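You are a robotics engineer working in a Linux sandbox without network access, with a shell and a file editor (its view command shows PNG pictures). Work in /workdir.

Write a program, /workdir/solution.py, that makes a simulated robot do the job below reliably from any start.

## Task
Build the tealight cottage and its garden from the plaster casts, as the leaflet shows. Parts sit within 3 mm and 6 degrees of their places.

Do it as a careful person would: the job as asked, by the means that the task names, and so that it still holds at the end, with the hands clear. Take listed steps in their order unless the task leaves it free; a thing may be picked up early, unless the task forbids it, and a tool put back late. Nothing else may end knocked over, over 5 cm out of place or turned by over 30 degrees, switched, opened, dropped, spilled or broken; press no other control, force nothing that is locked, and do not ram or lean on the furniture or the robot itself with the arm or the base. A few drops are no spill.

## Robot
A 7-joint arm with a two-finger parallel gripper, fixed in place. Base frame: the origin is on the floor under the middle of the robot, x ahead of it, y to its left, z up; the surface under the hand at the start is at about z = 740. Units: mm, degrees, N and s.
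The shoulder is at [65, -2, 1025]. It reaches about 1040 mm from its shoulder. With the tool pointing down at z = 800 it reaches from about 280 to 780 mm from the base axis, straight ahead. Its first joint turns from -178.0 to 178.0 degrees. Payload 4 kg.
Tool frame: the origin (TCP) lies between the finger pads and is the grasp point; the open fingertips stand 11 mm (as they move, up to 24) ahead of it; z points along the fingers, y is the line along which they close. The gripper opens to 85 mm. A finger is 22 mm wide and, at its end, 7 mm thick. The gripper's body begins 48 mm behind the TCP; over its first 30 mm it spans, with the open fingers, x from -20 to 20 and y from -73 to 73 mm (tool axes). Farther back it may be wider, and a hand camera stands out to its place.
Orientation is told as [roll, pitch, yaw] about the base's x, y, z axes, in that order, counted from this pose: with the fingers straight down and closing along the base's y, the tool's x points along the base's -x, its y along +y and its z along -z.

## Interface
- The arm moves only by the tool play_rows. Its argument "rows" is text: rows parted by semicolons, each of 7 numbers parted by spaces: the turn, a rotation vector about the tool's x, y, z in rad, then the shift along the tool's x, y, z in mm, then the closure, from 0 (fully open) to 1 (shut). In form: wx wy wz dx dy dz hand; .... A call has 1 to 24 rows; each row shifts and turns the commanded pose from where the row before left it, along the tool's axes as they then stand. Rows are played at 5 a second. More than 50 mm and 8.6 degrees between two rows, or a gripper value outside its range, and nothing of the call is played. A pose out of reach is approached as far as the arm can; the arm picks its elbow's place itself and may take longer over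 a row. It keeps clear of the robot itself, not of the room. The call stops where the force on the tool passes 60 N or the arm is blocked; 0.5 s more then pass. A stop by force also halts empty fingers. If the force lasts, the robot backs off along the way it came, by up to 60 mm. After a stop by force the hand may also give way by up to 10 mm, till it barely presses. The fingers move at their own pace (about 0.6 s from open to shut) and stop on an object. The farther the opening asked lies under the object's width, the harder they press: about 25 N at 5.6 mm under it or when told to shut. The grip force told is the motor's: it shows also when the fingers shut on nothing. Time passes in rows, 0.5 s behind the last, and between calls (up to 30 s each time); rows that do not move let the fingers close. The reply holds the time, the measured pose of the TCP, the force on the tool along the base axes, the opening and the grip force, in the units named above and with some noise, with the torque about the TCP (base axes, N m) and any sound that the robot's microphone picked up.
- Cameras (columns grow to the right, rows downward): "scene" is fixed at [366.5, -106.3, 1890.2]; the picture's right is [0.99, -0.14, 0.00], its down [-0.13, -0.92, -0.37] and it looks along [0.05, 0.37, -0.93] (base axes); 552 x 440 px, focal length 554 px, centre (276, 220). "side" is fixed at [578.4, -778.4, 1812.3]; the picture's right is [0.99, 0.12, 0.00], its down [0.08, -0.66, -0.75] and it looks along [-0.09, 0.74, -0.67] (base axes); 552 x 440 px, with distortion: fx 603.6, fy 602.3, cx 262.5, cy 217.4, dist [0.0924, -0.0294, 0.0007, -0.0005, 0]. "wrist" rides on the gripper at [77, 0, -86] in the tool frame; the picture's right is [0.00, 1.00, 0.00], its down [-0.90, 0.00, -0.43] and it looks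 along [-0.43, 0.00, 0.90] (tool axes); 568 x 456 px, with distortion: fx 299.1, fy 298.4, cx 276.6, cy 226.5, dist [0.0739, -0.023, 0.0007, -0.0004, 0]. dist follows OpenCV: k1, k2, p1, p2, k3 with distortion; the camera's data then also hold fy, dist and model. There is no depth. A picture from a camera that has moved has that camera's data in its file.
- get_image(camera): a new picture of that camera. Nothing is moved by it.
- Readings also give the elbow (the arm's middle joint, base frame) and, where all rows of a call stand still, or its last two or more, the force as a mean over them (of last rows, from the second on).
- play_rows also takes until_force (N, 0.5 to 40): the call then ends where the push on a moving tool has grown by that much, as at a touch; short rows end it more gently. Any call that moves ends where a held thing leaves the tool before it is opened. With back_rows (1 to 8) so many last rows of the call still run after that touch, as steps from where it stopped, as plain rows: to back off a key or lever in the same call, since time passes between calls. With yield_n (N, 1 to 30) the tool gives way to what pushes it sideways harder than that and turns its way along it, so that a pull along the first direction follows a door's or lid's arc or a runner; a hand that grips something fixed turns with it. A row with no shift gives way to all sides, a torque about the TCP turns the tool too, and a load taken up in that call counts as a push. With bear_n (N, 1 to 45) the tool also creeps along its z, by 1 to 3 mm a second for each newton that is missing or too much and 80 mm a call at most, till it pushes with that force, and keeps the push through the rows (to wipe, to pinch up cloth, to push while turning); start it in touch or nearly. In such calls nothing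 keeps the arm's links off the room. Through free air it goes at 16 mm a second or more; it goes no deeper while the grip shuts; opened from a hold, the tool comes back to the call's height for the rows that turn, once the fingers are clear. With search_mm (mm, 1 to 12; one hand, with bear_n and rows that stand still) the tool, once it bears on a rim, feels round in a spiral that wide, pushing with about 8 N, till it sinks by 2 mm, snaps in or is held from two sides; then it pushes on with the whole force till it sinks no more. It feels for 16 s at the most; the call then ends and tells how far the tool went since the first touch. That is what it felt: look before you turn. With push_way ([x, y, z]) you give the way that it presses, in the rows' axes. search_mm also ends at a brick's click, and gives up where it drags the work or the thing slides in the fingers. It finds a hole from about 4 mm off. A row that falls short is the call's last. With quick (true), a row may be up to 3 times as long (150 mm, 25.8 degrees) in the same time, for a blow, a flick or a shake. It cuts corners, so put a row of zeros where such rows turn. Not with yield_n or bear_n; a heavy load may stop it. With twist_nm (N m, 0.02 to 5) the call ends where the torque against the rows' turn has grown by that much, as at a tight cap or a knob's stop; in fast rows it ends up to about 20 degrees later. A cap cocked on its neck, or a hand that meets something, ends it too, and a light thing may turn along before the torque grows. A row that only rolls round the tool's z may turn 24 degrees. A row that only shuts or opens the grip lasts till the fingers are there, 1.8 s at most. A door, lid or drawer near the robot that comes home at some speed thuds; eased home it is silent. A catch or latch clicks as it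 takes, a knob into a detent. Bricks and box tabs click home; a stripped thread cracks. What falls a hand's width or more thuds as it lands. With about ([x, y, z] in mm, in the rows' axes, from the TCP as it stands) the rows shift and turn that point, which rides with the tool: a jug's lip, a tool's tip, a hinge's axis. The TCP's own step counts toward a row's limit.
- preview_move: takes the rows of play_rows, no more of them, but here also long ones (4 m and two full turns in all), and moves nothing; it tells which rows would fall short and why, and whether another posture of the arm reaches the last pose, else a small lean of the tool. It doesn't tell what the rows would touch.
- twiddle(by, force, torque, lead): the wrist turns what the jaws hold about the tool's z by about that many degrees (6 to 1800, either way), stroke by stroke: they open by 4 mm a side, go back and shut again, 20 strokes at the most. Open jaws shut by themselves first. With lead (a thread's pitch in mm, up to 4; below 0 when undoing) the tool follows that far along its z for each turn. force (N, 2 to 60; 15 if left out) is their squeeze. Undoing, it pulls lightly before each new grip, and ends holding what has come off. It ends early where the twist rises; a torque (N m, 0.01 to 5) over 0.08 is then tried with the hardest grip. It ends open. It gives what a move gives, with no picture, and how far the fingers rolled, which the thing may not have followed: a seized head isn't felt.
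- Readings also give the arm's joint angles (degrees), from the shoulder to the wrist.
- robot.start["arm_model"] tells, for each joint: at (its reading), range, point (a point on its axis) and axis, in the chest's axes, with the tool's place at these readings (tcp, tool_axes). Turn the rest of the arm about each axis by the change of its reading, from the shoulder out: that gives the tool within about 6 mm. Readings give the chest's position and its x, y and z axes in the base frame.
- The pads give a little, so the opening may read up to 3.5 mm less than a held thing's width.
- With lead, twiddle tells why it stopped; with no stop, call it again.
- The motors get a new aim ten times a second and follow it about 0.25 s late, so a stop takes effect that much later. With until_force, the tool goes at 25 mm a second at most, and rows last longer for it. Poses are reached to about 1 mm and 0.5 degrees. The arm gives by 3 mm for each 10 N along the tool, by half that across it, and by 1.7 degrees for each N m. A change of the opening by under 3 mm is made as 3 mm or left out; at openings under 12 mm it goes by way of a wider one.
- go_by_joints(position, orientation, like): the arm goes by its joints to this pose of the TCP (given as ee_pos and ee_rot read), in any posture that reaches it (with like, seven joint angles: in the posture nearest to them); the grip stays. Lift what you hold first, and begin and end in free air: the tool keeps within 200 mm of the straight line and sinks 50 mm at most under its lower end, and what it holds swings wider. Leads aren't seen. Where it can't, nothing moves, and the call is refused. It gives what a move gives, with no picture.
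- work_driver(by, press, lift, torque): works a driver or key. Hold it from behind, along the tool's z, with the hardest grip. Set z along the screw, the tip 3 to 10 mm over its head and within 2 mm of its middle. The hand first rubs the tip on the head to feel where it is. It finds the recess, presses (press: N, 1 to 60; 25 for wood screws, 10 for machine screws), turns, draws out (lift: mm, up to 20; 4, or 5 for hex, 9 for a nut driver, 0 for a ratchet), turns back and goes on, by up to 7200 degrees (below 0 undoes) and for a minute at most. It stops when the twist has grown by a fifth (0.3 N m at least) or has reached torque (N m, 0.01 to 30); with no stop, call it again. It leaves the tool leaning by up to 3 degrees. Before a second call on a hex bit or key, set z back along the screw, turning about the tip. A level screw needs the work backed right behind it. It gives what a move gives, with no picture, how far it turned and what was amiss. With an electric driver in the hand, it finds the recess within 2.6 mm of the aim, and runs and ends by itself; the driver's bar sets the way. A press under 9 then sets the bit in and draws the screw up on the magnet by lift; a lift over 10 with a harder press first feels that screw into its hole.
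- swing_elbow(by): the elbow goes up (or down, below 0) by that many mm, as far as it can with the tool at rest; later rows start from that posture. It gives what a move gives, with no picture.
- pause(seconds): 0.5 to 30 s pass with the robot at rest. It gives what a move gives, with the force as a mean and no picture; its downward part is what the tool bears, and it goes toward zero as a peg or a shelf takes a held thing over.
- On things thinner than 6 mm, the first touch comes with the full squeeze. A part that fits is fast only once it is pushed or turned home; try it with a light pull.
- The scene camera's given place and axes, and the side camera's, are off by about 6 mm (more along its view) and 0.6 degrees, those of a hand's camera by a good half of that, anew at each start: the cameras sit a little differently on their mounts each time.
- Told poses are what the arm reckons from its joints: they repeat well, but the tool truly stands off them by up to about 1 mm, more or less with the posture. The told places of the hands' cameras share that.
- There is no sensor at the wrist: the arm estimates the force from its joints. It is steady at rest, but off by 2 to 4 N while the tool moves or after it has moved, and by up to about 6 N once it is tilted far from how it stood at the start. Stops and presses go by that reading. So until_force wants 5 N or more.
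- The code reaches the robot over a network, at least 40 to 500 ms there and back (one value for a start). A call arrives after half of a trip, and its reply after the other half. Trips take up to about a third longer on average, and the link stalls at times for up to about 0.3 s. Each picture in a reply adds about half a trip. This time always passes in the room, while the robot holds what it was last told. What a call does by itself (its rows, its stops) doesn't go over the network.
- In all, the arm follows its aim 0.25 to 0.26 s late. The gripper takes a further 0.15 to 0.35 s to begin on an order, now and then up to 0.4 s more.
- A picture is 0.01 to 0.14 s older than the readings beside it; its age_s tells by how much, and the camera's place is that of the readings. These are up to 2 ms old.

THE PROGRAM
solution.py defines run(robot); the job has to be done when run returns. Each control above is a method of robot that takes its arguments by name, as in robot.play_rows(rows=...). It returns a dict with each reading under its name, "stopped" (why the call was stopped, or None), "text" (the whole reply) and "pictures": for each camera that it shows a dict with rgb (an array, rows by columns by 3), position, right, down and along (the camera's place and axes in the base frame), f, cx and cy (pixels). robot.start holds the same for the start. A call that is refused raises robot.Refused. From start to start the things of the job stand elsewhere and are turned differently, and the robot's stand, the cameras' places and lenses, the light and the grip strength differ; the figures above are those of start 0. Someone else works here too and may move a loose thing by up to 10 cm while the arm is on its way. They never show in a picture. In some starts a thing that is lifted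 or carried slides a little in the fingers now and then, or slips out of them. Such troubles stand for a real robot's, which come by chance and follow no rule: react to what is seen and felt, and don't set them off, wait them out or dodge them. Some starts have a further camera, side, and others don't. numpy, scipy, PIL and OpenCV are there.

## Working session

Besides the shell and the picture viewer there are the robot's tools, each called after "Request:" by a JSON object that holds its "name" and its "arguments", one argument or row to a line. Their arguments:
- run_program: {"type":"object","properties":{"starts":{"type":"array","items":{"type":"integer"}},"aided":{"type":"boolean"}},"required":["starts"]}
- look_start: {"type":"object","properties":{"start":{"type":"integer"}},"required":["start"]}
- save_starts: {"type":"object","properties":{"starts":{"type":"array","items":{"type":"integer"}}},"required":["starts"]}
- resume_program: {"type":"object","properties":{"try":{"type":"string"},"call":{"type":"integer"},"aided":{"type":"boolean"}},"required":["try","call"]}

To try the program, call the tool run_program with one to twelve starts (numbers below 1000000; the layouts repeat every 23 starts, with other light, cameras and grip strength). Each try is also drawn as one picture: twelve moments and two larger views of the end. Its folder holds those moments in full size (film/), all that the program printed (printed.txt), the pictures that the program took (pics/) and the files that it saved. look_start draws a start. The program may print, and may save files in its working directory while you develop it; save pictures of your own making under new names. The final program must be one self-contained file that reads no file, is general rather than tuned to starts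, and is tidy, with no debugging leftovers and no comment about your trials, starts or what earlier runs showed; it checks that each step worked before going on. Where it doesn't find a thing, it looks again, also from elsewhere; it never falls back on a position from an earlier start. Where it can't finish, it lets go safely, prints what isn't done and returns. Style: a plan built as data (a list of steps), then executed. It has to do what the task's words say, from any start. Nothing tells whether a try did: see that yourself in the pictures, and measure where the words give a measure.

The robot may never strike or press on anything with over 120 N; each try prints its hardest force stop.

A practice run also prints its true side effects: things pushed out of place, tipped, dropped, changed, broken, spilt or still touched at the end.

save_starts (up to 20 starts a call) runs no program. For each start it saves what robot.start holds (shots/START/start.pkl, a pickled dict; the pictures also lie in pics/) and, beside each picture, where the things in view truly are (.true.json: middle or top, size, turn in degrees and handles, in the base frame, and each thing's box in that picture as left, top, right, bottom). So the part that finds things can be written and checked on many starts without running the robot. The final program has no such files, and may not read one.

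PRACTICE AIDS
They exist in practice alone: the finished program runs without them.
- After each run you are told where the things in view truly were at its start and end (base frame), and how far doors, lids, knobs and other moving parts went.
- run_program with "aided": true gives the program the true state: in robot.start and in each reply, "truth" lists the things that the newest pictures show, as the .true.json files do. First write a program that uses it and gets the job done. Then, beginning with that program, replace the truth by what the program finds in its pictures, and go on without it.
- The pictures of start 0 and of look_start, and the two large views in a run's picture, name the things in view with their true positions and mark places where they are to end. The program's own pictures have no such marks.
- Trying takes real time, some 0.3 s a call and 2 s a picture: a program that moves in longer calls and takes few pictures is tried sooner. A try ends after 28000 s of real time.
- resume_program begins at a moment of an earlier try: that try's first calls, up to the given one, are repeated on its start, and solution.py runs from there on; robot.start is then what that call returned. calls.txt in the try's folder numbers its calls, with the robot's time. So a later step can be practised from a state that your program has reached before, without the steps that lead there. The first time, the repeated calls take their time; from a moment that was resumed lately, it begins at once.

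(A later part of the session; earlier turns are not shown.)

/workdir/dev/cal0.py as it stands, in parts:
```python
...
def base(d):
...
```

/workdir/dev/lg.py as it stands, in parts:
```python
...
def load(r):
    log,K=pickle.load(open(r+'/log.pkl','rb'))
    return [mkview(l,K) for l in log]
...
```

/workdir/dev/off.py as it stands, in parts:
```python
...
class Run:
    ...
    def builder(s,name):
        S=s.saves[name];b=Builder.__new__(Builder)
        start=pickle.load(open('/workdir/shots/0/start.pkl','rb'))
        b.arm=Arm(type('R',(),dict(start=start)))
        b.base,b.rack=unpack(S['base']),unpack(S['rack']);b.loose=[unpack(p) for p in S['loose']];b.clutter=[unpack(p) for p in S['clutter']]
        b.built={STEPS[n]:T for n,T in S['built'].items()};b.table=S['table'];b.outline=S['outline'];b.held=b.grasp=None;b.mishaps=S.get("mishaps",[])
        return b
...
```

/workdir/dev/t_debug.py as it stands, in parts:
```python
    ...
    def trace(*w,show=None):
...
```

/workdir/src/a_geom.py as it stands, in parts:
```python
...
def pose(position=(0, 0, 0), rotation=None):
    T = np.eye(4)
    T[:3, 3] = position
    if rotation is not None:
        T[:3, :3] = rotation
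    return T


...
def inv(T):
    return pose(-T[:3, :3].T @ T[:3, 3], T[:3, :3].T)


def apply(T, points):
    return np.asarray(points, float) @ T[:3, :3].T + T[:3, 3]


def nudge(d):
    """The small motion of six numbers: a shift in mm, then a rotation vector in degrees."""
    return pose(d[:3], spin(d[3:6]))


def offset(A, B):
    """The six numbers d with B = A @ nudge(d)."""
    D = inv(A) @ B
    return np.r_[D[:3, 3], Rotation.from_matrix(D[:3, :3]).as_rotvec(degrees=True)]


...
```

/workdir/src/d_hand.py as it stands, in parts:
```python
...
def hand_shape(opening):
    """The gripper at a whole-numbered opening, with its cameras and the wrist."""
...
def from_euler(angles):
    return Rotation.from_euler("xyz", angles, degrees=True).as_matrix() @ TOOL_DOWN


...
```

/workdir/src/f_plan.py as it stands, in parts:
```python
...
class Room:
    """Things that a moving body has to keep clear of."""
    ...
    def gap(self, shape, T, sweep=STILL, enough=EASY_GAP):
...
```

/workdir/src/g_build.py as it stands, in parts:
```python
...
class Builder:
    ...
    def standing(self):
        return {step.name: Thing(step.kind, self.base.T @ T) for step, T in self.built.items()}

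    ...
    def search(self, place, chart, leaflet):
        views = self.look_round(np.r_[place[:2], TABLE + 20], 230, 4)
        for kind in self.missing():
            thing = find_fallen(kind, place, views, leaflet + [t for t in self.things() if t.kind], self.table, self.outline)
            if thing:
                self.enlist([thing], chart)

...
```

View /workdir/view/a.png

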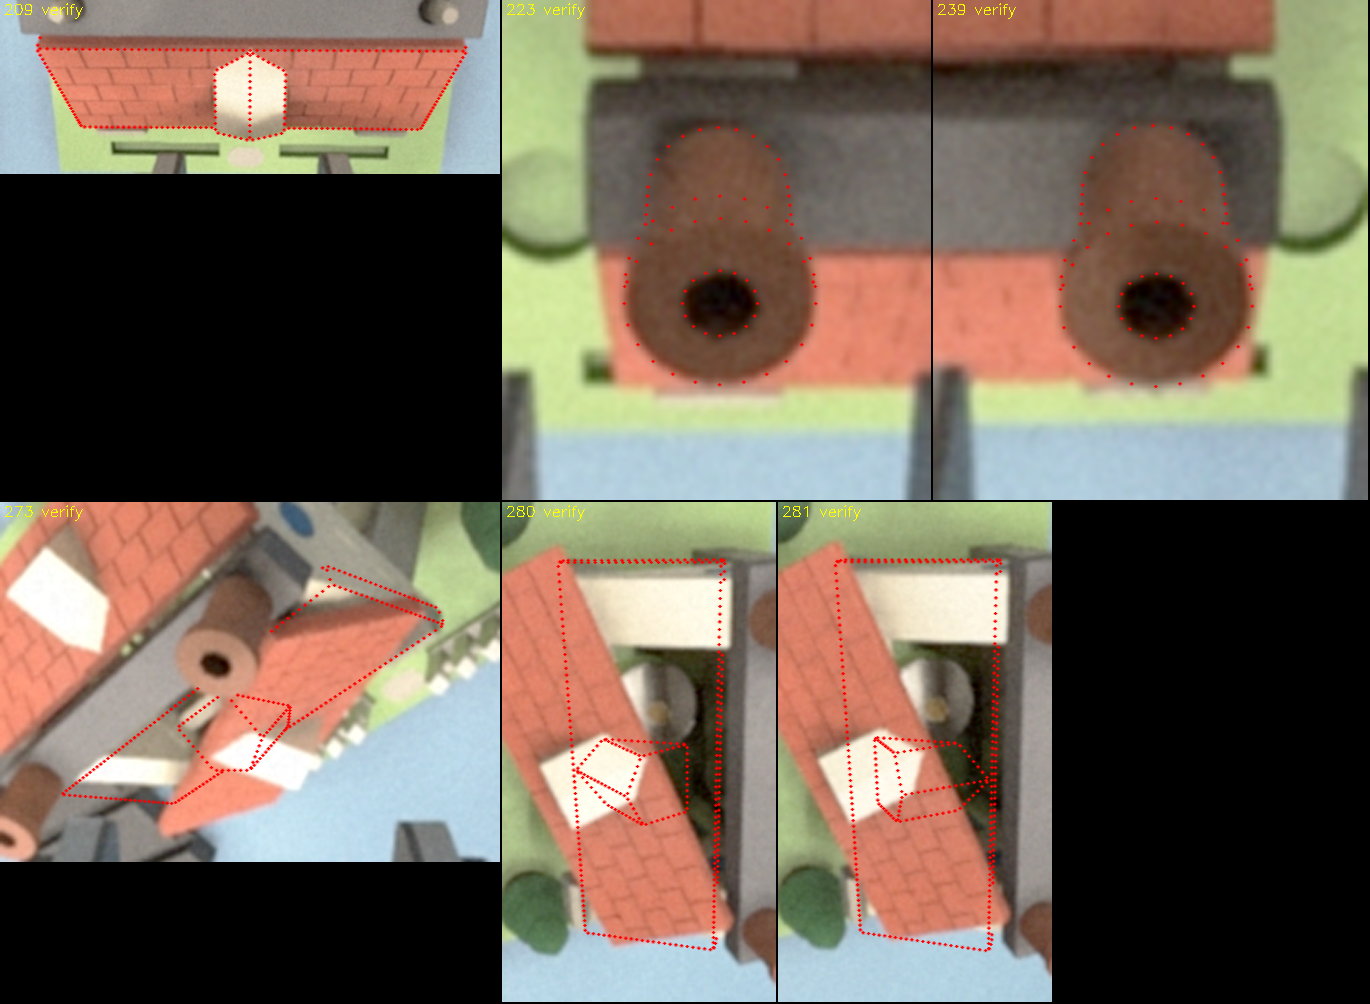

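```bash
cd /workdir && sed -n 504,590p runs/054_start9/trace.txt | grep -v "^base" | cut -c1-150; python3 dev/sh.py 054_start9 4 340 v171 v173 v174 v175 v179 v181 v182 v183 v187 v192 v193 v197
```

```text
STEP left fence @582
[240/168] pin fence 0.8 [63.] [ 0.3  0.1  0.  -0.   0.  -0.1]
grasp True 3.3 56 lean 10 10 tips 0 0
[241/169] between 0.77 [ 0.17 -0.14  0.06 -0.   -0.    0.07] [ 0.08 -0.22 -0.43  0.35 -0.24  0.3 ]
opening 56.0 16.5 [-1.2 -0.1 -0.2]
[242/170] hold 0.75 [0.94 0.81 0.67] [0. 0. 0.] [-0.02  0.02 -0.01 -0.03 -0.05  0.01]
[243/171] hold 0.71 [0.88 0.81 0.67] [0. 0. 0.] [-0.05  0.01 -0.03 -0.04 -0.04  0.01]
miss [-0.15 -0.06 13.48] [-0.25  0.08  0.24] stray 0.22
[244/172] hold 0.7 [0.84 0.74 0.61] [0. 0. 0.] [ 0.    0.01 -0.05 -0.06 -0.04  0.01]
miss [ 0.38 -0.01  0.62] [-0.52 -0.12 -0.27] stray 0.38
[245/173] hold 0.72 [0.85 0.76 0.57] [0. 0. 0.] [-0.02 -0.01 -0.05 -0.08 -0.02  0.01]
miss [ 0.2  -0.36 -0.15] [-0.21  0.11  0.25] stray 0.43
[246/174] hold 0.63 [0.77 0.67 0.62] [0. 0. 0.] [-0.02 -0.06 -0.02 -0.08 -0.04  0.07]
miss [0.25 0.05 0.11] [-1.1  -0.57 -0.51] stray 0.29
pressed - [ 0.2 -3.2  2.6] [ 0.12 -0.24  0.61] depth 7.8
[247/175] verify left fence 0.82 [-0.55  0.1   0.05 -0.47  0.22  0.27] [67. 11. -3. -9.] 1
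STEP right fence @610
[248/176] pin fence 0.82 [65.] [ 0.3 -0.2  0.   0.   0.   0.1]
grasp True 3.5 56 lean 10 10 tips 0 0
[249/177] between 0.76 [ 0.04 -0.11  0.05 -0.01  0.    0.01] [-0.31 -0.47  0.07  0.23  0.22  0.38]
opening 56.0 19.0 [-0.2 -0.6 -0.3]
[250/178] hold 0.75 [0.94 0.8  0.68] [0. 0. 0.] [-0.04 -0.03 -0.02 -0.05 -0.01  0.05]
[251/179] hold SLID 0.69 [0.71 0.75 0.69] [-0.4  2.   0. ] [ 0.04 -0.07 -0.03  0.01  0.06  0.09]
miss [ 0.14  0.21 11.79] [ 0.08 -0.16 -0.42] stray 0.33
[252/180] hold 0.71 [0.86 0.69 0.67] [0. 0. 0.] [-0.02 -0.11 -0.03 -0.01  0.06  0.06]
miss [-0.33 -0.13  0.55] [ 0.3  -0.6   0.16] stray 0.35
[253/181] hold 0.68 [0.84 0.75 0.61] [0. 0. 0.] [-0.05 -0.18 -0.04 -0.04  0.09  0.15]
miss [ 0.62 -0.5  -0.88] [-0.59 -0.69  0.3 ] stray 0.81
[254/182] hold 0.69 [0.85 0.7  0.67] [0. 0. 0.] [-0.07 -0.15 -0.02 -0.02  0.1   0.14]
miss [-0.12 -0.15  0.  ] [ 0.24 -0.17  0.45] stray 0.27
pressed - [ 2.  -0.3  0.7] [-0.09  0.17  1.31] depth 7.8
[255/183] verify right fence 0.8 [ 0.21 -0.26  0.14 -0.4  -0.23 -0.14] [60.  2. 17.] 1
STEP left fir @635
[256/184] pin fir 0.84 [19.] [-0.7  0.3 -0.   0.   0.   0. ]
grasp True 0.6 30 lean 0 0 tips 0 0
[257/185] between 0.68 [-0.06  0.14 -0.01  0.   -0.    0.01] [ 0.28  0.16  0.47 -0.13  0.33 -0.28]
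opening 29.6 20.2 [-1.5 -0.1 -0.2]
[258/186] hold 0.75 [0.99 0.85 0.76] [0. 0. 0.] [ 0.09  0.   -0.   -0.06 -0.02 -0.  ]
elbow 33 5
[259/187] hold 0.73 [0.96 0.79 0.75] [0. 0. 0.] [-0.07  0.01 -0.06 -0.04 -0.03 -0.  ]
miss [-0.34  0.6  14.27] [0.14 0.42 0.25] stray 0.69
[260/188] hold 0.69 [0.92 0.78 0.67] [0. 0. 0.] [-0.05  0.02 -0.05 -0.04 -0.03 -0.  ]
miss [ 0.65 -0.06  0.18] [-0.09  0.93 -0.27] stray 0.67
[261/189] hold 0.69 [0.92 0.78 0.52] [0. 0. 0.] [-0.09 -0.01 -0.07 -0.02 -0.04 -0.  ]
miss [-0.01 -0.35  0.34] [-0.3 -0.1  0.3] stray 0.37
[262/190] hold 0.68 [0.91 0.77 0.71] [0. 0. 0.] [-0.06  0.04 -0.05 -0.03 -0.03 -0.  ]
miss [-0.25  0.56  0.51] [-0.97  0.12 -0.23] stray 0.60
[263/191] hold 0.76 [1.   0.83 0.69] [0. 0. 0.] [-0.05  0.01 -0.06 -0.06 -0.03 -0.  ]
miss [ 0.13 -0.52 -0.26] [ 0.01 -0.42 -0.2 ] stray 0.53
[264/192] hold 0.7 [0.92 0.81 0.6 ] [0. 0. 0.] [-0.04  0.07 -0.06  0.01 -0.03 -0.  ]
miss [ 0.06  0.58 -1.21] [ 0.49  0.61 -0.24] stray 0.60
pressed - [-0.6  0.1  1.8] [0.32 0.46 0.43] depth 7.8
[265/194] verify left fir 0.76 [ 0.09  0.32  0.43  0.01 -0.12 -0.  ] [ 18. -16. -16.] 2
STEP right fir @671
[266/195] pin fir 0.72 [7.] [ 0.3 -1.5 -0.  -0.   0.   0. ]
grasp True 2.6 30 lean 30 30 tips 0 0
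[267/196] between 0.7 [-0.47 -0.35  0.01 -0.    0.   -0.  ] [ 0.18 -0.01 -0.86 -0.2   0.05 -0.13]
opening 29.6 17.3 [-0.1 -0.8  1.4]
[268/197] hold 0.7 [0.95 0.87 0.71] [0. 0. 0.] [ 0.02  0.01  0.01  0.   -0.   -0.  ]
elbow 14 4
[269/198] hold 0.66 [0.87 0.78 0.6 ] [0. 0. 0.] [-0.01  0.    0.    0.   -0.   -0.  ]
miss [-1.71  1.46 12.69] [-0.35 -0.11  0.19] stray 2.25
[270/199] hold 0.69 [0.93 0.87 0.7 ] [0. 0. 0.] [-0.  0.  0. -0. -0. -0.]
miss [-0.08 -0.07  0.03] [0.66 0.87 0.14] stray 0.12
pressed - [-0.6 -0.2 -2.3] [-0.34  0.1  -0.06] depth 7.8
[271/201] verify right fir 0.82 [-0.59 -0.06  0.16 -0.06  0.09 -0.01] [25.  3.  3.] 2
elbow 9 5
```

View /workdir/view/a.png

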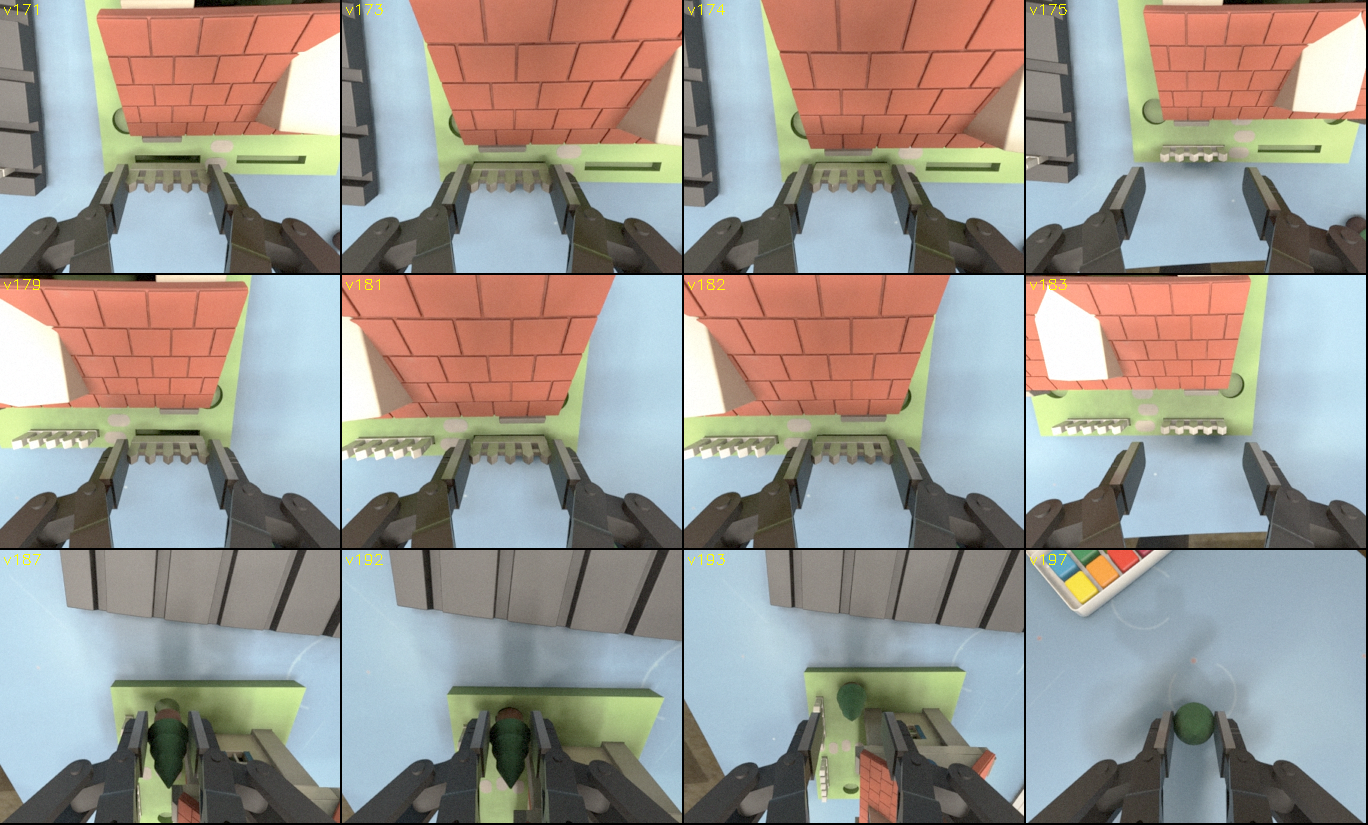

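```bash
cd /workdir && python3 dev/sh.py 054_start9 3 460 v187 v192 v193 v194 v198 v200
```

```text
(no output)
```

View /workdir/view/a.png

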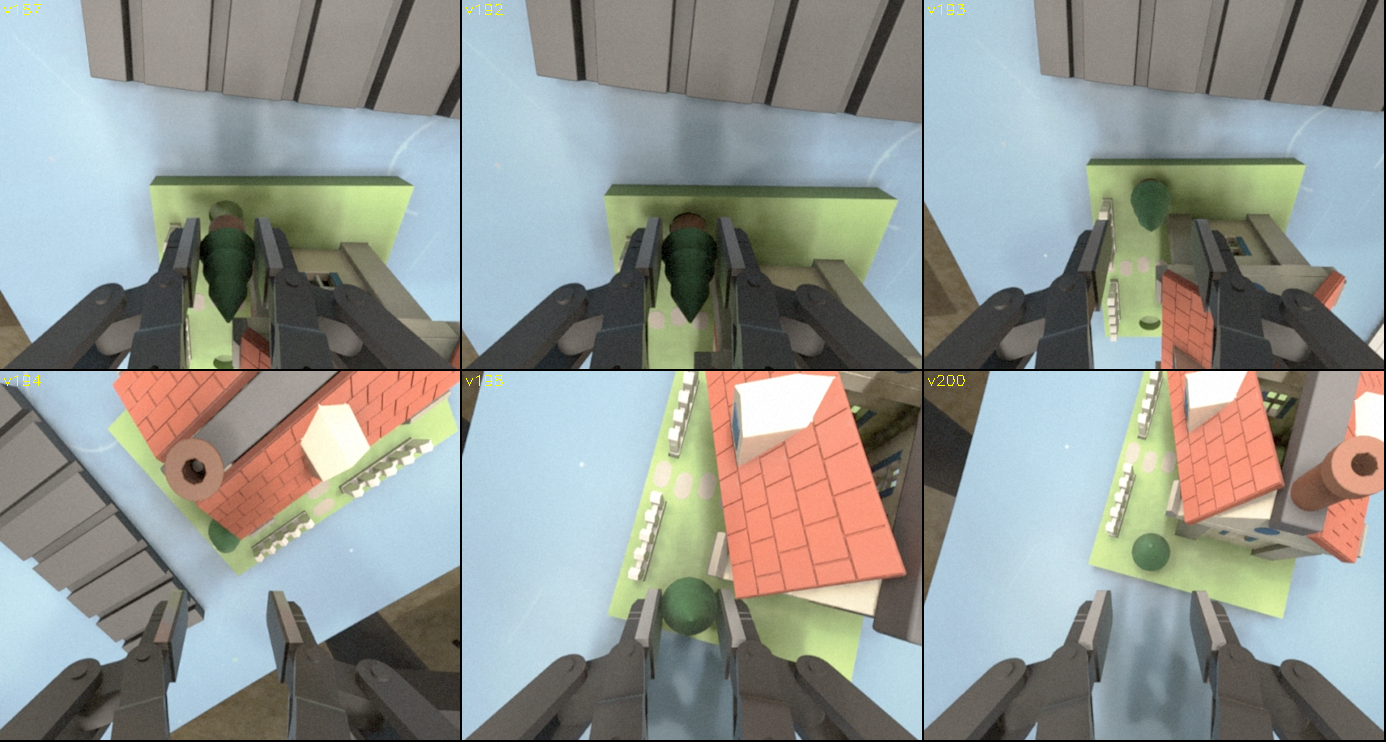

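```bash
cd /workdir && sed -n 14,220p src/f_plan.py
```

```text
def separation(a, b, sweep, enough):
    """At least how far apart two convex blocks stay while the first one is swept along."""
    def along(axes):
        pa, pb, moved = a[0] @ axes.T, b[0] @ axes.T, axes @ sweep
        return np.maximum(pb.min(0) - pa.max(0) - np.maximum(moved, 0), pa.min(0) + np.minimum(moved, 0) - pb.max(0)).max()

    apart = along(np.vstack([a[1], b[1]]))
    if apart < enough:
        axes = np.cross(np.vstack([a[2], unit(sweep)])[:, None], np.vstack([a[2], b[2]])).reshape(-1, 3)
        apart = max(apart, along(unit(np.vstack([axes, b[0].mean(0) - a[0].mean(0)]))))
    return apart


class Room:
    """Things that a moving body has to keep clear of."""

    def __init__(self, things):
        self.things = things
        self.blocks = [block for thing in things for block in blocks(*thing.body)]
        self.low = np.array([block[0].min(0) for block in self.blocks])
        self.high = np.array([block[0].max(0) for block in self.blocks])

    def gap(self, shape, T, sweep=STILL, enough=EASY_GAP):
        least = enough
        for block in blocks(shape, T):
            low, high = block[0].min(0) + np.minimum(sweep, 0), block[0].max(0) + np.maximum(sweep, 0)
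            for k in np.flatnonzero(((self.low < high + least) & (self.high > low - least)).all(axis=1)):
                least = min(least, separation(block, self.blocks[k], sweep, least))
                if least < LEAST_GAP:
                    return least
        return least

    @cached_property
    def feet(self):
        """The things' outlines as seen from above."""
        return [cv2.convexHull(apply(t.T, t.shape.corners)[:, :2].astype(np.float32)) for t in self.things if t is not TABLE_TOP]

    def hides(self, tool, points):
        """The share of some points that the hand camera can't see from a pose of the tool."""
        eye = apply(tool, CAMERA_MOUNT[:3, 3])
        return np.any([t.shape.hides(apply(inv(t.T), eye), apply(inv(t.T), points)) for t in self.things], axis=0).mean()


class Grasp:
    """The tool's pose in a part's frame, the part's width there, and the middle of the contact (tool frame)."""

    def __init__(self, kind, tool, width, contact, cost=0.0):
        self.kind, self.tool, self.width, self.contact, self.cost = kind, tool, width, contact, cost
        self.opening = int(min(width + JAW_PLAY, WIDEST))

    @cached_property
    def fits(self):
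        """Whether the hand gets round the part without touching it."""
        part = Room([Thing(self.kind, np.eye(4))])
        return all(part.gap(hand_shape(o), self.tool, -80 * self.tool[:3, 2], 2.0) >= LEAST_GAP
                   for o in (self.opening, int(self.width + 4)))


@lru_cache(maxsize=None)
def grasps(kind):
    """Many ways to lay the pads on a part; those with a small or lopsided contact cost more."""
    found = []
    for grip in kind.grips:
        if grip.width > WIDEST - 6:
            continue
        closing, plane = np.eye(3)[grip.axis], np.delete(np.eye(3), grip.axis, axis=0)
        face, pad, family = np.float32(grip.face), pad_outline(grip.width), []
        between = (kind.shape.centre + grip.off) * closing
        for angle, (rank, spot), deep, aside in itertools.product(
                np.radians(np.arange(0, 360, 10)), enumerate(grip.spots), (1, 2.5, 4, 5.5, 7.5, 10, 14), (0, -4, 4, -8, 8)):
            ahead, across = np.array([np.sin(angle), np.cos(angle)]), np.array([np.cos(angle), -np.sin(angle)])
            origin = spot + ahead * (deep - fingertips(grip.width)) + across * aside
            area, overlap = cv2.intersectConvexConvex(np.float32(origin + pad @ [across, ahead]), face)
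            if area > 10:
                family.append((min(area, 380), origin, ahead @ plane, overlap.reshape(-1, 2).mean(0),
                               0.25 * rank + 0.02 * abs(aside) + 0.01 * abs(deep - 9)))
        most = max(member[0] for member in family)
        for (area, origin, z, middle, cost), side in itertools.product(family, (1, -1)):
            if area > grip.least * most:
                tool = pose(between + origin @ plane, np.array([np.cross(side * closing, z), side * closing, z]).T)
                found.append(Grasp(kind, tool, grip.width, apply(inv(tool), between + middle @ plane),
                                   grip.cost + cost + 3 * (1 - area / most) ** 1.5))
    return found


class Station:
    """Where a part is taken or left: its poses there (any will do), the way it is drawn out, and what stands around.

    The tool may lean by about `easy_lean` degrees before that costs much. At the end of the arm's
    reach, the part itself may be tipped toward the robot by one of `tips`, about its point `pivot`;
    the open hand then also has to clear the part as it `stands`.
    """

    def __init__(self, arm, room, poses, lift, easy_lean, tips=(), pivot=STILL, stands=None):
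        self.arm, self.room, self.lift, self.easy_lean, self.stands = arm, room, lift, easy_lean, stands
        outward = (poses[0][:3, 3] - arm.shoulder) * (1, 1, 0)
        tips = [0, *tips] if np.linalg.norm(outward) > arm.upper + arm.fore - 60 and len(poses) <= 4 else [0]
        self.poses = np.array([about(apply(T, pivot), tip * np.cross(unit(outward), UP)) @ T for tip in tips for T in poses])
        self.costs = np.repeat([tip and 0.8 + 0.25 * tip for tip in tips], len(poses))

    def estimate(self, options):
        """Costs by reach, lean and turn alone, for each of some grasps (rows) and each of the poses (columns)."""
        T = self.poses[None] @ np.array([grasp.tool for grasp in options])[:, None]
        widths = np.array([int(grasp.width) for grasp in options])
        leaning = np.degrees(np.arccos(np.clip(-T[..., 2, 2], -1, 1)))
        free = leaning < STEEPEST
        for width in set(widths):
            some, corners = free & (widths == width)[:, None], hand_shape(width).corners
            lowest = (T[some][:, 2, :3] @ corners[ConvexHull(corners).vertices].T).min(1) + T[some][:, 2, 3]
            free[some] = lowest > TABLE + LEAST_GAP
        T, costs = T[free], np.where(free, self.costs + (leaning / self.easy_lean) ** 2, np.inf)
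        turning = np.linalg.norm(T[:, :3, :3] - self.arm.pose[:3, :3], axis=(1, 2))
        backed = T.copy()
        backed[:, :2, 3] -= APPROACH * T[:, :2, 2]
        slack = self.arm.posture([shift(*self.lift) @ T, backed]).slack.min(0)
        costs[free] += np.where(slack > 5, self.arm.strain(T) + np.minimum(turning / 2, 0.15), np.inf)
        return costs + [[CRUSH_COST * self.arm.may_crush(grasp.width)] for grasp in options]

    def choose(self, grasp, estimates, limit=np.inf):
        """The cheapest pose at which the hand has room with this grasp, and its cost."""
        best = (limit, None)
        for k in np.argsort(estimates):
            if estimates[k] >= best[0]:
                break
            T = self.poses[k] @ grasp.tool
            approach = (hand_shape(grasp.opening), T, -APPROACH * T[:3, 2])
            gap = self.room.gap(hand_shape(int(grasp.width)), T, self.lift)
            if gap >= LEAST_GAP:
                gap = self.room.gap(*approach, gap)
            if gap >= LEAST_GAP and self.costs[k] and self.stands:
                gap = min(gap, 3 * Room([self.stands]).gap(*approach, 2.0) - 2 * LEAST_GAP)
            if gap >= LEAST_GAP:
                middle = apply(self.poses[k], grasp.kind.shape.centre) + 0.2 * self.lift
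                blind = self.room.hides(T, [middle]) + self.room.hides(T, middle + SURROUNDINGS)
                cost = estimates[k] + 1.2 * (1 - gap / EASY_GAP) ** 2 + 1.5 * blind
                if cost < best[0]:
                    best = (cost, self.poses[k])
        return best

    def suit(self, grasp):
        return self.choose(grasp, self.estimate([grasp])[0])


Move = namedtuple("Move", "cost grasp source target")


def best_move(kind, source, target, limit):
    """The cheapest grasp that serves at both stations, or None if all cost more than the limit."""
    options = grasps(kind)
    here, there = source.estimate(options), target.estimate(options)
    bounds = here.min(1) + there.min(1) + [grasp.cost for grasp in options]
    best = None
    for n in np.argsort(bounds):
        grasp = options[n]
        if bounds[n] >= limit - 0.1:
            break
        end_cost, end = target.choose(grasp, there[n], limit - grasp.cost - here[n].min())
        start_cost, start = source.choose(grasp, here[n], limit - grasp.cost - end_cost) if end is not None else (0, None)
        if start is not None and grasp.fits:
            limit = grasp.cost + start_cost + end_cost
            best = Move(limit, grasp, start, end)
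    return best


def best_push(arm, thing, room, outline):
    """The first and last pose of a level stroke with the shut fingers that brings a part toward open space, or None.

    Far out, the tool leans so that the fingers get behind the part and can draw it near. A part that
    lies near and free already is pushed off its middle, which turns it.
    """
    hand, part, options = hand_shape(0), Room([thing]), []
    neighbours = Room([other for other in room.things if other is not TABLE_TOP and other.kind is not RACK])
    outward = (thing.centre - arm.shoulder) * (1, 1, 0)
    sine = np.clip((np.linalg.norm(outward) + 55 - arm.upper - arm.fore) / arm.wrist, 0, 0.8)
    leaning = turn(*np.degrees(np.arcsin(sine)) * np.cross(unit(outward), UP))
    free = sine == 0 and neighbours.gap(*thing.body, enough=30) > 25
    for angle, length in itertools.product(range(0, 360, 10), PUSHES[-1:] if free else PUSHES):
        way, across, _ = spin((0, 0, angle)).T
        aside = 0.3 * np.ptp(apply(thing.T, thing.shape.corners) @ across) * free
        pushed = Thing(thing.kind, shift(*length * way) @ thing.T)
        if cv2.pointPolygonTest(outline, pushed.centre[:2].tolist(), True) < thing.shape.radius + 30:
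            continue
        if room.gap(thing.shape, shift(*5 * way + 3 * UP) @ thing.T, length * way) < -1.5:
            continue
        radius = arm.polar(pushed.T)[1]
        cost = abs(radius - 520) / 100 + max(radius - 740, 0) / 15 + length / 80 - neighbours.gap(*pushed.body, enough=20) / 5
        for twist, height in itertools.product(range(0, 360, 90), (0, 8)):
            tip = thing.centre + aside * across + (height - 2 + 8 * sine) * UP
            over = shift(*tip) @ leaning @ turn(z=angle + twist) @ pose(rotation=TOOL_DOWN) @ shift(z=-fingertips(0))
            retreat = -80 * over[:3, 2]
            back = next(far for far in itertools.count(10, 3) if part.gap(hand, shift(*-far * way) @ over, retreat) > 3)
            start, end = shift(*-back * way) @ over, shift(*(length - back) * way) @ over
            meets = part.gap(hand, start, 10 * way) < LEAST_GAP
            if meets and all(room.gap(hand, start, sweep) > LEAST_GAP for sweep in (retreat, length * way)):
                options.append((cost + arm.strain([start, end]).max() + height / 20 + back / 30 - aside / 3, (start, end)))
    cost, stroke = min(options, key=lambda option: option[0], default=(np.inf, None))
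    return stroke if np.isfinite(cost) else None


def clear_way(path, bodies, room, margin):
    """Whether bodies that ride on the tool keep a margin all along a path."""
    return all(room.gap(shape, a @ T, b[:3, 3] - a[:3, 3], margin) >= margin
               for a, b in zip(path, path[1:] + path[-1:]) for shape, T in bodies)
```

```bash
cd /workdir && cat > dev/x32.py <<'E'
exec(open('/workdir/dev/off.py').read())
R=Run(sys.argv[1]);b=R.builder(sys.argv[2]);C=pickle.load(open(R.d+'/calls.pkl','rb'))
a,z=int(sys.argv[3]),int(sys.argv[4]);st=b.standing()
T=None
for i in range(a,z):
    n,k,r=C[i];p=C[i-1][2]
    if n!='play_rows': print(i+1,n,k,r.get('ee_pos'));continue
    T=pose(np.array(p['ee_pos']),from_euler(p['ee_rot']));out=[]
    for row in k['rows'].split(';'):
        v=np.array(row.split(),float);T=T@nudge(np.r_[v[3:6],np.degrees(v[:3])])
        g={m:Room([t]).gap(hand_shape(int(p['opening'])),T,enough=40) for m,t in st.items() if 'slab' in m or 'pot' in m}
        m=min(g,key=g.get);out.append('%d'%g[m]+m[0]+m.split()[-1][0] if g[m]<40 else '.')
    print(i+1,' '.join(out),(apply(inv(b.base.T),np.array(r['ee_pos']))).round(),r['ft_force'],'miss',offset(T,pose(np.array(r['ee_pos']),from_euler(r['ee_rot']))).round(),[round(x) for x in r['joint angles']],round(r['clock']))
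E
python3 dev/x32.py 054_start9 "right fir" 664 696
```

```text
665 5fs [-86. -33.  46.] [-0.8, -0.2, 1.4] miss [-0. -0. -0.  0. -0.  0.] [41, 48, -13, 87, 14, 47, 72] 1263
666 5fs [-86. -33.  46.] [-0.8, 0.0, 1.5] miss [0. 0. 0. 0. 0. 0.] [41, 48, -13, 87, 14, 47, 72] 1264
667 5fs 5fs 5fs 5fs 8fs 10fs 11fs 11fs 11fs [-87. -33. 103.] [0.5, -0.1, -0.7] miss [-0.  0.  1. -0.  0. -0.] [41, 43, -14, 85, 12, 54, 73] 1267
668 get_image {'camera': 'wrist'} NoneTraceback (most recent call last):
  File "/workdir/dev/x32.py", line 8, in <module>
    T=pose(np.array(p['ee_pos']),from_euler(p['ee_rot']));out=[]
                    ~^^^^^^^^^^
KeyError: 'ee_pos'
```

```bash
cd /workdir && sed -i "s/n,k,r=C\[i\];p=C\[i-1\]\[2\]/n,k,r=C[i];p=next(c[2] for c in C[i-1::-1] if 'ee_pos' in c[2])/" dev/x32.py && python3 dev/x32.py 054_start9 "right fir" 667 696
```

```text
668 get_image {'camera': 'wrist'} None
669 13fs 13fs 14fs 16fs 17fs 16fs 18fs 19fs 20fs 20fs 20fs 20fs 20fs 22fs [-86. -36. 144.] [-0.2, 0.8, 0.7] miss [ 1. -0. -1.  0. -0. -0.] [48, 38, 0, 83, 0, 59, 23] 1271
670 24fs 26fs 28fs 31fs 33fs 35fs 37fs 39fs 39fs 38fs 38fs 37fs 37fs 37fs [-83. -40. 140.] [-2.1, -1.1, -0.3] miss [ 0.  1.  1. -0. -0. -0.] [59, 39, 18, 84, -13, 59, -35] 1274
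671 get_image {'camera': 'wrist'} None
672 39fs . . . . . 35lp 29lp 33lp 27rp 39rp . . . . [192. 142. 196.] [-0.7, 0.6, 0.7] miss [-1.  0. -2.  0.  0.  0.] [36, 50, 21, 56, -12, 55, -20] 1280
673 . . . . . . . . . . . . . . [322. 171.  95.] [0.3, -0.1, 1.5] miss [ 1.  1.  1.  0. -0.  0.] [28, 62, 23, 52, -15, 40, -14] 1284
674 get_image {'camera': 'wrist'} None
675 . [321. 173.  94.] [-0.7, -1.6, 1.5] miss [-0. -0.  0. -0.  0. -0.] [29, 63, 23, 51, -14, 40, -14] 1286
676 . . . . . . . . . . . . . . . . . . . [343. 198.  37.] [-0.1, -0.8, 1.3] miss [-0. -0. -1. -0. -0. -0.] [26, 72, 23, 39, -15, 42, -15] 1291
677 get_image {'camera': 'wrist'} None
678 . [343. 198.  37.] [-0.2, -0.7, 1.2] miss [ 0. -0. -0.  0.  0.  0.] [26, 72, 23, 39, -15, 42, -15] 1293
679 . [343. 198.  37.] [-0.1, -0.7, 1.2] miss [0. 0. 0. 0. 0. 0.] [26, 72, 23, 39, -15, 42, -15] 1294
680 . [343. 198.  37.] [-0.2, -0.7, 1.4] miss [-0.  0. -0.  0.  0.  0.] [26, 72, 23, 39, -15, 42, -15] 1295
681 . [343. 198.  37.] [-0.1, -0.8, 1.4] miss [0. 0. 0. 0. 0. 0.] [26, 72, 23, 39, -15, 42, -15] 1296
682 . . . . . . . . [344. 198.  67.] [-1.0, -1.6, 0.1] miss [0. 1. 1. 0. 0. 0.] [26, 70, 23, 39, -14, 45, -15] 1298
683 get_image {'camera': 'wrist'} None
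684 . . . . . . . . . . . . . . . . . . . . [285. 161. 147.] [-0.3, -0.5, -1.0] miss [-0. -0.  0.  0.  0.  0.] [23, 60, 13, 41, -12, 59, 14] 1304
685 . . . . . . . . . . . . . . . . . . . . [189.  85. 147.] [-1.0, 0.0, 0.6] miss [-0.  0.  0. -0. -0.  0.] [16, 55, -4, 50, -8, 70, 63] 1309
686 . . . . . . . . . . . . . . . . . 39fs 36fs [112.   3. 147.] [-0.4, 1.1, -1.8] miss [-0.  0.  0.  0.  0.  0.] [10, 54, -19, 57, -6, 81, 107] 1313
687 32fs 29fs 25fs 22fs 22rp 23rp 23rp 24rp 25rp 22fs 14fs 4fs 0fs 5fs 9fs 9fs 9fs 9fs 9fs [ 86. -30.  69.] [-0.2, 0.8, -1.2] miss [ 0. -0. -0. -0. -0. -0.] [6, 61, -24, 64, -3, 75, 125] 1318
688 swing_elbow {'by': 24} [528.5, 271.0, 808.6]
689 get_image {'camera': 'wrist'} None
690 9fs 9fs 10fs 11fs 12fs 12fs 13fs 13fs 13fs [ 88. -31.  56.] [1.7, 1.7, -1.1] miss [-0. -0. -0.  0.  0. -0.] [11, 62, -14, 62, -12, 77, 132] 1323
691 get_image {'camera': 'wrist'} None
692 13fs 14fs 14fs 15fs 15fs 16fs 16fs 17fs 17fs 17fs [ 88. -30.  46.] [-0.6, -0.2, -2.3] miss [-0.  0.  1. -0.  0. -0.] [11, 62, -14, 62, -12, 76, 132] 1326
693 17fs [ 88. -30.  47.] [-0.6, -0.1, -2.1] miss [ 0.  0. -0.  0. -0.  0.] [11, 62, -14, 62, -12, 76, 132] 1328
694 19fs [ 88. -30.  46.] [-0.6, 0.0, -2.1] miss [-0.  0.  0.  0.  0.  0.] [11, 62, -14, 62, -12, 76, 132] 1329
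695 19fs 19fs 22fs 27fs 27fs 31fs 32fs 33fs 33fs 33fs [121. -21. 104.] [-0.9, 0.5, -0.9] miss [ 0. -1. -0.  0.  0.  0.] [9, 61, -14, 53, -11, 87, 131] 1332
696 get_image {'camera': 'wrist'} None
```

```bash
cd /workdir && cat > dev/x33.py <<'E'
import pickle,sys,glob,re,os
rows=[]
for d in sorted(glob.glob('/workdir/runs/0[3-9]*')):
    if not os.path.exists(d+'/calls.pkl'): continue
    C=pickle.load(open(d+'/calls.pkl','rb'));last=None;hist=[]
    try: N=float(re.search(r' N ([\d.]+)',open(d+'/printed.txt').read())[1])
    except Exception: N=0
    steps=[(int(m[2]),m[1]) for m in re.finditer(r'STEP (.*) @(\d+)',open(d+'/trace.txt').read())]
    off=steps[0][0] if steps and steps[0][1]!='tealight' else 0
    for i,(n,k,r) in enumerate(C[:-1]):
        if n!='play_rows' or 'opening' not in C[i+1][2]: continue
        o=round(85*(1-float(k['rows'].split()[-1])),1);q=C[i+1][2]
        if o!=last:
            hist.append((o,q['opening'],q['finger_force']))
            if last is not None and o<last and 0.1<o<5.2 and N>30.5:
                crash='crash' in r['text']+q['text']
                st=[s for c,s in steps if c<=i+off]
                rows.append((N,d.split('/')[-1],st[-1] if st else '',hist[-2],(o,r['opening'],r['finger_force']),hist[-1][1:],'CRASH' if crash else ''))
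        last=o
for r in sorted(rows,key=lambda r:(-r[0],r[2])):
    if r[0]>33 or r[-1]: print(*r)
E
python3 dev/x33.py
```

```text
35.0 038_start49 door wall (6.0, 6.9, 2.1) (4.4, 6.9, 35.5) (6.9, 35.1) 
35.0 038_start49 door wall (6.0, 6.9, 4.2) (4.4, 7.1, 19.8) (7.1, 20.1) CRASH
35.0 045_start49 door wall (6.5, 6.9, 1.4) (3.3, 6.9, 35.3) (6.9, 35.5) 
35.0 054_start49 door wall (6.5, 6.9, 4.0) (3.3, 8.1, 23.2) (8.1, 23.2) CRASH
35.0 045_start49 left gable (5.5, 6.0, 0.7) (2.4, 6.0, 20.4) (6.0, 20.3) 
35.0 038_start49 left wall (6.0, 6.9, 1.4) (4.4, 6.9, 36.2) (6.9, 36.0) 
35.0 038_start49 left wall (6.0, 6.9, 2.5) (4.4, 6.9, 36.7) (6.9, 36.2) 
35.0 038_start49 left wall (6.0, 6.9, 4.7) (4.4, 6.9, 37.6) (6.9, 37.4) 
35.0 038_start49 left wall (6.0, 6.9, 0.9) (4.4, 6.9, 19.6) (6.9, 19.3) 
35.0 045_start49 left wall (6.5, 6.9, 1.6) (3.3, 6.9, 19.4) (6.9, 19.7) 
35.0 047_start49 left wall (6.6, 8.1, 0.0) (3.3, 8.7, 41.3) (8.1, 21.8) CRASH
35.0 047_start49 left wall (6.5, 6.9, 1.6) (3.3, 6.9, 21.2) (6.9, 21.2) 
35.0 054_start49 left wall (6.5, 6.9, 0.8) (3.3, 6.9, 35.6) (6.9, 36.3) 
35.0 038_start49 right wall (6.0, 6.9, 0.1) (4.4, 6.9, 35.7) (6.9, 35.7) 
35.0 038_start49 right wall (6.0, 6.9, 6.9) (4.4, 6.9, 38.0) (6.9, 38.4) 
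35.0 038_start49 right wall (6.0, 6.9, 0.9) (4.4, 6.9, 36.3) (6.9, 35.9) 
35.0 038_start49 right wall (6.0, 6.9, 2.3) (4.4, 6.9, 36.7) (6.9, 36.3) 
35.0 045_start49 right wall (6.5, 6.9, 5.9) (3.3, 6.9, 36.9) (6.9, 37.5) 
35.0 054_start49 right wall (6.5, 6.9, 4.1) (3.3, 6.9, 19.8) (6.9, 19.8) 
35.0 038_start49 window wall (6.0, 6.9, 0.2) (4.4, 6.9, 35.3) (6.9, 35.0) 
35.0 038_start49 window wall (6.0, 6.9, 2.3) (4.4, 6.9, 12.2) (6.9, 38.2) 
35.0 038_start49 window wall (6.0, 6.9, 0.8) (4.4, 6.9, 35.8) (6.9, 35.4) 
35.0 038_start49 window wall (6.0, 6.9, 6.6) (4.4, 6.9, 20.8) (6.9, 20.4) 
35.0 045_start49 window wall (6.5, 7.1, 0.0) (3.3, 6.9, 16.6) (6.9, 16.7) 
35.0 047_start49 window wall (7.0, 6.9, 1.2) (3.3, 6.9, 35.6) (6.9, 35.8) 
35.0 054_start49 window wall (6.5, 6.9, 1.4) (3.3, 6.9, 35.6) (6.9, 36.1) 
34.7 045_start1 door wall (6.5, 7.2, 1.7) (3.3, 6.7, 35.0) (6.7, 34.6) 
34.7 047_start1 door wall (6.5, 7.2, 0.5) (3.3, 6.7, 33.6) (6.7, 34.2) 
34.7 054_start1 door wall (6.5, 6.7, 2.0) (3.3, 6.7, 34.7) (6.7, 34.7) 
34.7 045_start1 left wall (6.5, 6.7, 1.1) (3.3, 6.7, 23.1) (6.7, 22.8) 
34.7 047_start1 left wall (7.3, 6.7, 2.4) (3.3, 6.7, 35.2) (6.7, 36.0) 
34.7 054_start1 left wall (6.5, 7.2, 3.0) (3.3, 6.7, 23.6) (6.7, 23.1) 
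34.7 045_start1 right wall (6.5, 6.7, 0.6) (3.3, 6.7, 35.5) (6.7, 35.0) 
34.7 047_start1 right wall (7.1, 6.7, 1.2) (3.3, 6.7, 35.3) (6.7, 35.7) 
34.7 054_start1 right wall (6.5, 7.2, 3.1) (3.3, 6.7, 36.4) (6.7, 36.0) 
34.7 031_start1 tealight (5.2, 6.0, 3.8) (3.6, 6.0, 41.5) (6.0, 41.9) 
34.7 031_start1 tealight (5.2, 6.0, 5.9) (3.6, 6.0, 42.2) (6.0, 42.0) 
34.7 031_start1 tealight (5.2, 6.0, 1.2) (3.6, 6.0, 20.7) (6.0, 20.4) 
34.7 045_start1 window wall (6.5, 7.2, 0.9) (3.3, 6.7, 35.1) (6.7, 35.0) 
34.7 047_start1 window wall (6.5, 7.2, 1.0) (3.3, 6.7, 35.8) (6.7, 35.2) 
34.7 054_start1 window wall (6.5, 6.7, 1.9) (3.3, 6.7, 36.4) (6.7, 35.9) 
34.2 035_start109 door wall (6.0, 6.9, 2.6) (4.4, 6.9, 18.0) (6.9, 18.4) 
34.2 036_start109 door wall (6.0, 6.9, 4.4) (4.4, 6.9, 35.0) (6.9, 35.6) 
34.2 036_start109 door wall (6.0, 6.9, 3.3) (4.4, 6.9, 34.8) (6.9, 35.2) 
34.2 036_start109 door wall (6.0, 6.9, 1.6) (4.4, 6.9, 17.8) (6.9, 17.5) 
34.2 045_start109 door wall (6.5, 6.9, 1.5) (3.3, 6.9, 17.9) (6.9, 18.4) 
34.2 047_start109 door wall (6.9, 6.9, 1.6) (3.3, 6.9, 17.7) (6.9, 17.9) 
34.2 054_start109 door wall (6.5, 7.3, 4.0) (3.3, 6.9, 35.5) (6.9, 34.8) 
34.2 035_start109 left wall (6.0, 6.9, 1.4) (4.4, 6.9, 34.4) (6.9, 35.0) 
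34.2 035_start109 left wall (6.0, 6.9, 0.0) (4.4, 6.9, 36.6) (6.9, 37.0) 
34.2 035_start109 left wall (6.0, 6.9, 0.2) (4.4, 6.9, 33.6) (6.9, 33.7) 
34.2 035_start109 left wall (6.0, 6.9, 0.0) (4.4, 6.9, 34.0) (6.9, 34.9) 
34.2 036_start109 left wall (6.0, 6.9, 1.1) (4.4, 6.9, 34.8) (6.9, 35.0) 
34.2 036_start109 left wall (6.0, 6.9, 4.4) (4.4, 6.9, 19.2) (6.9, 19.1) 
34.2 045_start109 left wall (6.5, 6.9, 4.5) (3.3, 6.9, 35.3) (6.9, 35.2) 
34.2 047_start109 left wall (6.5, 6.9, 1.0) (3.3, 6.9, 34.4) (6.9, 34.7) 
34.2 054_start109 left wall (6.5, 6.9, 3.0) (3.3, 6.9, 35.7) (6.9, 35.0) 
34.2 035_start109 right wall (6.0, 6.9, 1.4) (4.4, 6.9, 18.5) (6.9, 18.8) 
34.2 035_start109 right wall (6.0, 6.9, 5.8) (4.4, 6.9, 35.8) (6.9, 36.1) 
34.2 035_start109 right wall (6.0, 6.9, 1.9) (4.4, 6.9, 19.2) (6.9, 19.2) 
34.2 036_start109 right wall (6.0, 6.9, 0.0) (4.4, 6.9, 34.0) (6.9, 33.8) 
34.2 036_start109 right wall (6.0, 6.9, 4.3) (4.4, 6.9, 19.0) (6.9, 19.3) 
34.2 036_start109 right wall (6.0, 6.9, 5.2) (4.4, 6.9, 35.4) (6.9, 35.6) 
34.2 036_start109 right wall (6.0, 6.9, 7.3) (4.4, 6.9, 36.3) (6.9, 36.6) 
34.2 036_start109 right wall (6.0, 6.9, 0.5) (4.4, 6.9, 18.5) (6.9, 18.6) 
34.2 045_start109 right wall (6.5, 7.3, 0.1) (3.3, 6.9, 38.2) (6.9, 37.8) 
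34.2 047_start109 right wall (6.5, 6.9, 1.6) (3.3, 6.9, 38.1) (6.9, 37.6) 
34.2 054_start109 right wall (6.5, 6.9, 1.8) (3.3, 6.9, 35.2) (6.9, 34.6) 
34.2 035_start109 window wall (6.0, 6.9, 1.7) (4.4, 6.9, 34.3) (6.9, 34.1) 
34.2 035_start109 window wall (6.0, 6.9, 0.8) (4.4, 6.9, 33.9) (6.9, 34.1) 
34.2 035_start109 window wall (6.0, 6.9, 5.0) (4.4, 6.9, 36.2) (6.9, 36.0) 
34.2 035_start109 window wall (6.0, 6.9, 1.4) (4.4, 6.9, 19.8) (6.9, 20.0) 
34.2 036_start109 window wall (6.0, 7.3, 1.3) (4.4, 6.9, 23.8) (6.9, 23.7) 
34.2 045_start109 window wall (6.5, 7.3, 1.2) (3.3, 6.9, 34.1) (6.9, 33.8) 
34.2 047_start109 window wall (6.5, 6.9, 0.9) (3.3, 6.9, 18.7) (6.9, 18.9) 
34.2 054_start109 window wall (6.5, 6.9, 2.1) (3.3, 6.9, 34.6) (6.9, 34.8) 
33.6 036_start116 door wall (6.0, 7.2, 5.8) (4.4, 6.8, 36.4) (6.8, 36.0) 
33.6 036_start116 door wall (6.0, 6.8, 1.2) (4.4, 6.8, 33.7) (6.8, 33.3) 
33.6 036_start116 door wall (6.0, 6.8, 1.7) (4.4, 6.8, 18.5) (6.8, 17.9) 
33.6 054_start116 door wall (6.5, 6.8, 3.8) (3.3, 6.8, 35.1) (6.8, 35.3) 
33.6 036_start116 left wall (6.0, 6.8, 1.7) (4.4, 6.8, 34.9) (6.8, 34.9) 
33.6 036_start116 left wall (6.0, 6.8, 2.0) (4.4, 6.8, 34.7) (6.8, 34.8) 
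33.6 036_start116 left wall (6.0, 6.8, 6.6) (4.4, 6.8, 35.5) (6.8, 36.4) 
33.6 036_start116 left wall (6.0, 6.8, 0.2) (4.4, 6.8, 18.5) (6.8, 18.7) 
33.6 036_start116 left wall (6.0, 6.8, 1.6) (4.4, 6.8, 20.1) (6.8, 20.8) 
33.6 054_start116 left wall (6.5, 6.8, 0.9) (3.3, 6.8, 34.9) (6.8, 34.8) 
33.6 036_start116 right wall (6.0, 7.2, 4.2) (4.4, 6.8, 35.5) (6.8, 35.3) 
33.6 036_start116 right wall (6.0, 6.8, 7.1) (4.4, 6.8, 36.2) (6.8, 35.8) 
33.6 036_start116 right wall (6.0, 6.8, 0.7) (4.4, 6.8, 18.7) (6.8, 19.1) 
33.6 036_start116 right wall (6.0, 7.2, 4.7) (4.4, 6.8, 35.6) (6.8, 35.5) 
33.6 036_start116 right wall (6.0, 6.8, 0.1) (4.4, 6.8, 19.2) (6.8, 19.2) 
33.6 054_start116 right wall (6.5, 6.8, 4.3) (3.3, 6.8, 35.1) (6.8, 35.6) 
33.6 036_start116 window wall (6.0, 6.8, 2.6) (4.4, 6.8, 35.3) (6.8, 35.7) 
33.6 036_start116 window wall (6.0, 6.8, 2.8) (4.4, 6.8, 35.2) (6.8, 35.8) 
33.6 036_start116 window wall (6.0, 6.8, 0.7) (4.4, 6.8, 34.6) (6.8, 34.2) 
33.6 054_start116 window wall (6.5, 6.8, 0.7) (3.3, 6.8, 34.4) (6.8, 34.3) 
33.3 030_start22 door wall (6.0, 6.9, 0.6) (4.4, 6.9, 32.7) (6.9, 32.5) 
33.3 030_start22 door wall (6.0, 6.9, 0.7) (4.4, 6.9, 33.1) (6.9, 32.9) 
33.3 030_start22 door wall (6.0, 6.9, 1.0) (4.4, 6.9, 20.9) (6.9, 21.3) 
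33.3 045_start22 door wall (6.5, 6.9, 1.3) (3.3, 6.9, 17.5) (6.9, 17.3) 
33.3 047_start22 door wall (6.5, 6.9, 1.5) (3.3, 6.9, 32.8) (6.9, 33.1) 
33.3 054_start22 door wall (6.5, 7.1, 0.9) (3.3, 6.9, 32.3) (6.9, 32.7) 
33.3 030_start22 left wall (6.0, 6.9, 0.1) (4.4, 6.9, 33.7) (6.9, 33.6) 
33.3 030_start22 left wall (6.0, 6.9, 5.9) (4.4, 6.9, 19.1) (6.9, 19.1) 
33.3 045_start22 left wall (6.5, 6.9, 3.5) (3.3, 6.9, 34.5) (6.9, 34.7) 
33.3 047_start22 left wall (6.5, 6.9, 0.8) (3.3, 6.9, 23.7) (6.9, 22.8) 
33.3 054_start22 left wall (6.5, 6.9, 1.1) (3.3, 6.9, 17.9) (6.9, 18.5) 
33.3 045_start22 right fence (5.6, 6.0, 1.7) (2.5, 7.6, 22.1) (7.6, 22.0) CRASH
33.3 030_start22 right wall (6.0, 7.1, 7.0) (4.4, 6.9, 35.2) (6.9, 34.9) 
33.3 030_start22 right wall (6.0, 6.9, 0.6) (4.4, 6.9, 33.3) (6.9, 33.3) 
33.3 030_start22 right wall (6.0, 6.9, 0.1) (4.4, 6.9, 37.0) (6.9, 36.3) 
33.3 030_start22 right wall (6.0, 6.9, 1.6) (4.4, 6.9, 34.1) (6.9, 33.7) 
33.3 045_start22 right wall (6.5, 6.9, 1.5) (3.3, 6.9, 33.5) (6.9, 33.9) 
33.3 047_start22 right wall (6.5, 6.9, 0.6) (3.3, 6.9, 34.1) (6.9, 33.2) 
33.3 054_start22 right wall (6.5, 6.9, 2.6) (3.3, 6.9, 34.7) (6.9, 34.4) 
33.3 030_start22 window wall (6.0, 6.9, 1.5) (4.4, 6.9, 17.9) (6.9, 18.0) 
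33.3 045_start22 window wall (6.5, 6.9, 1.8) (3.3, 6.9, 33.3) (6.9, 33.7) 
33.3 047_start22 window wall (6.7, 6.9, 1.7) (3.3, 6.9, 37.8) (6.9, 37.4) 
33.3 047_start22 window wall (6.5, 6.9, 1.1) (3.3, 6.9, 33.2) (6.9, 34.1) 
33.3 054_start22 window wall (6.5, 6.9, 3.4) (3.3, 6.9, 35.0) (6.9, 34.4) 
```

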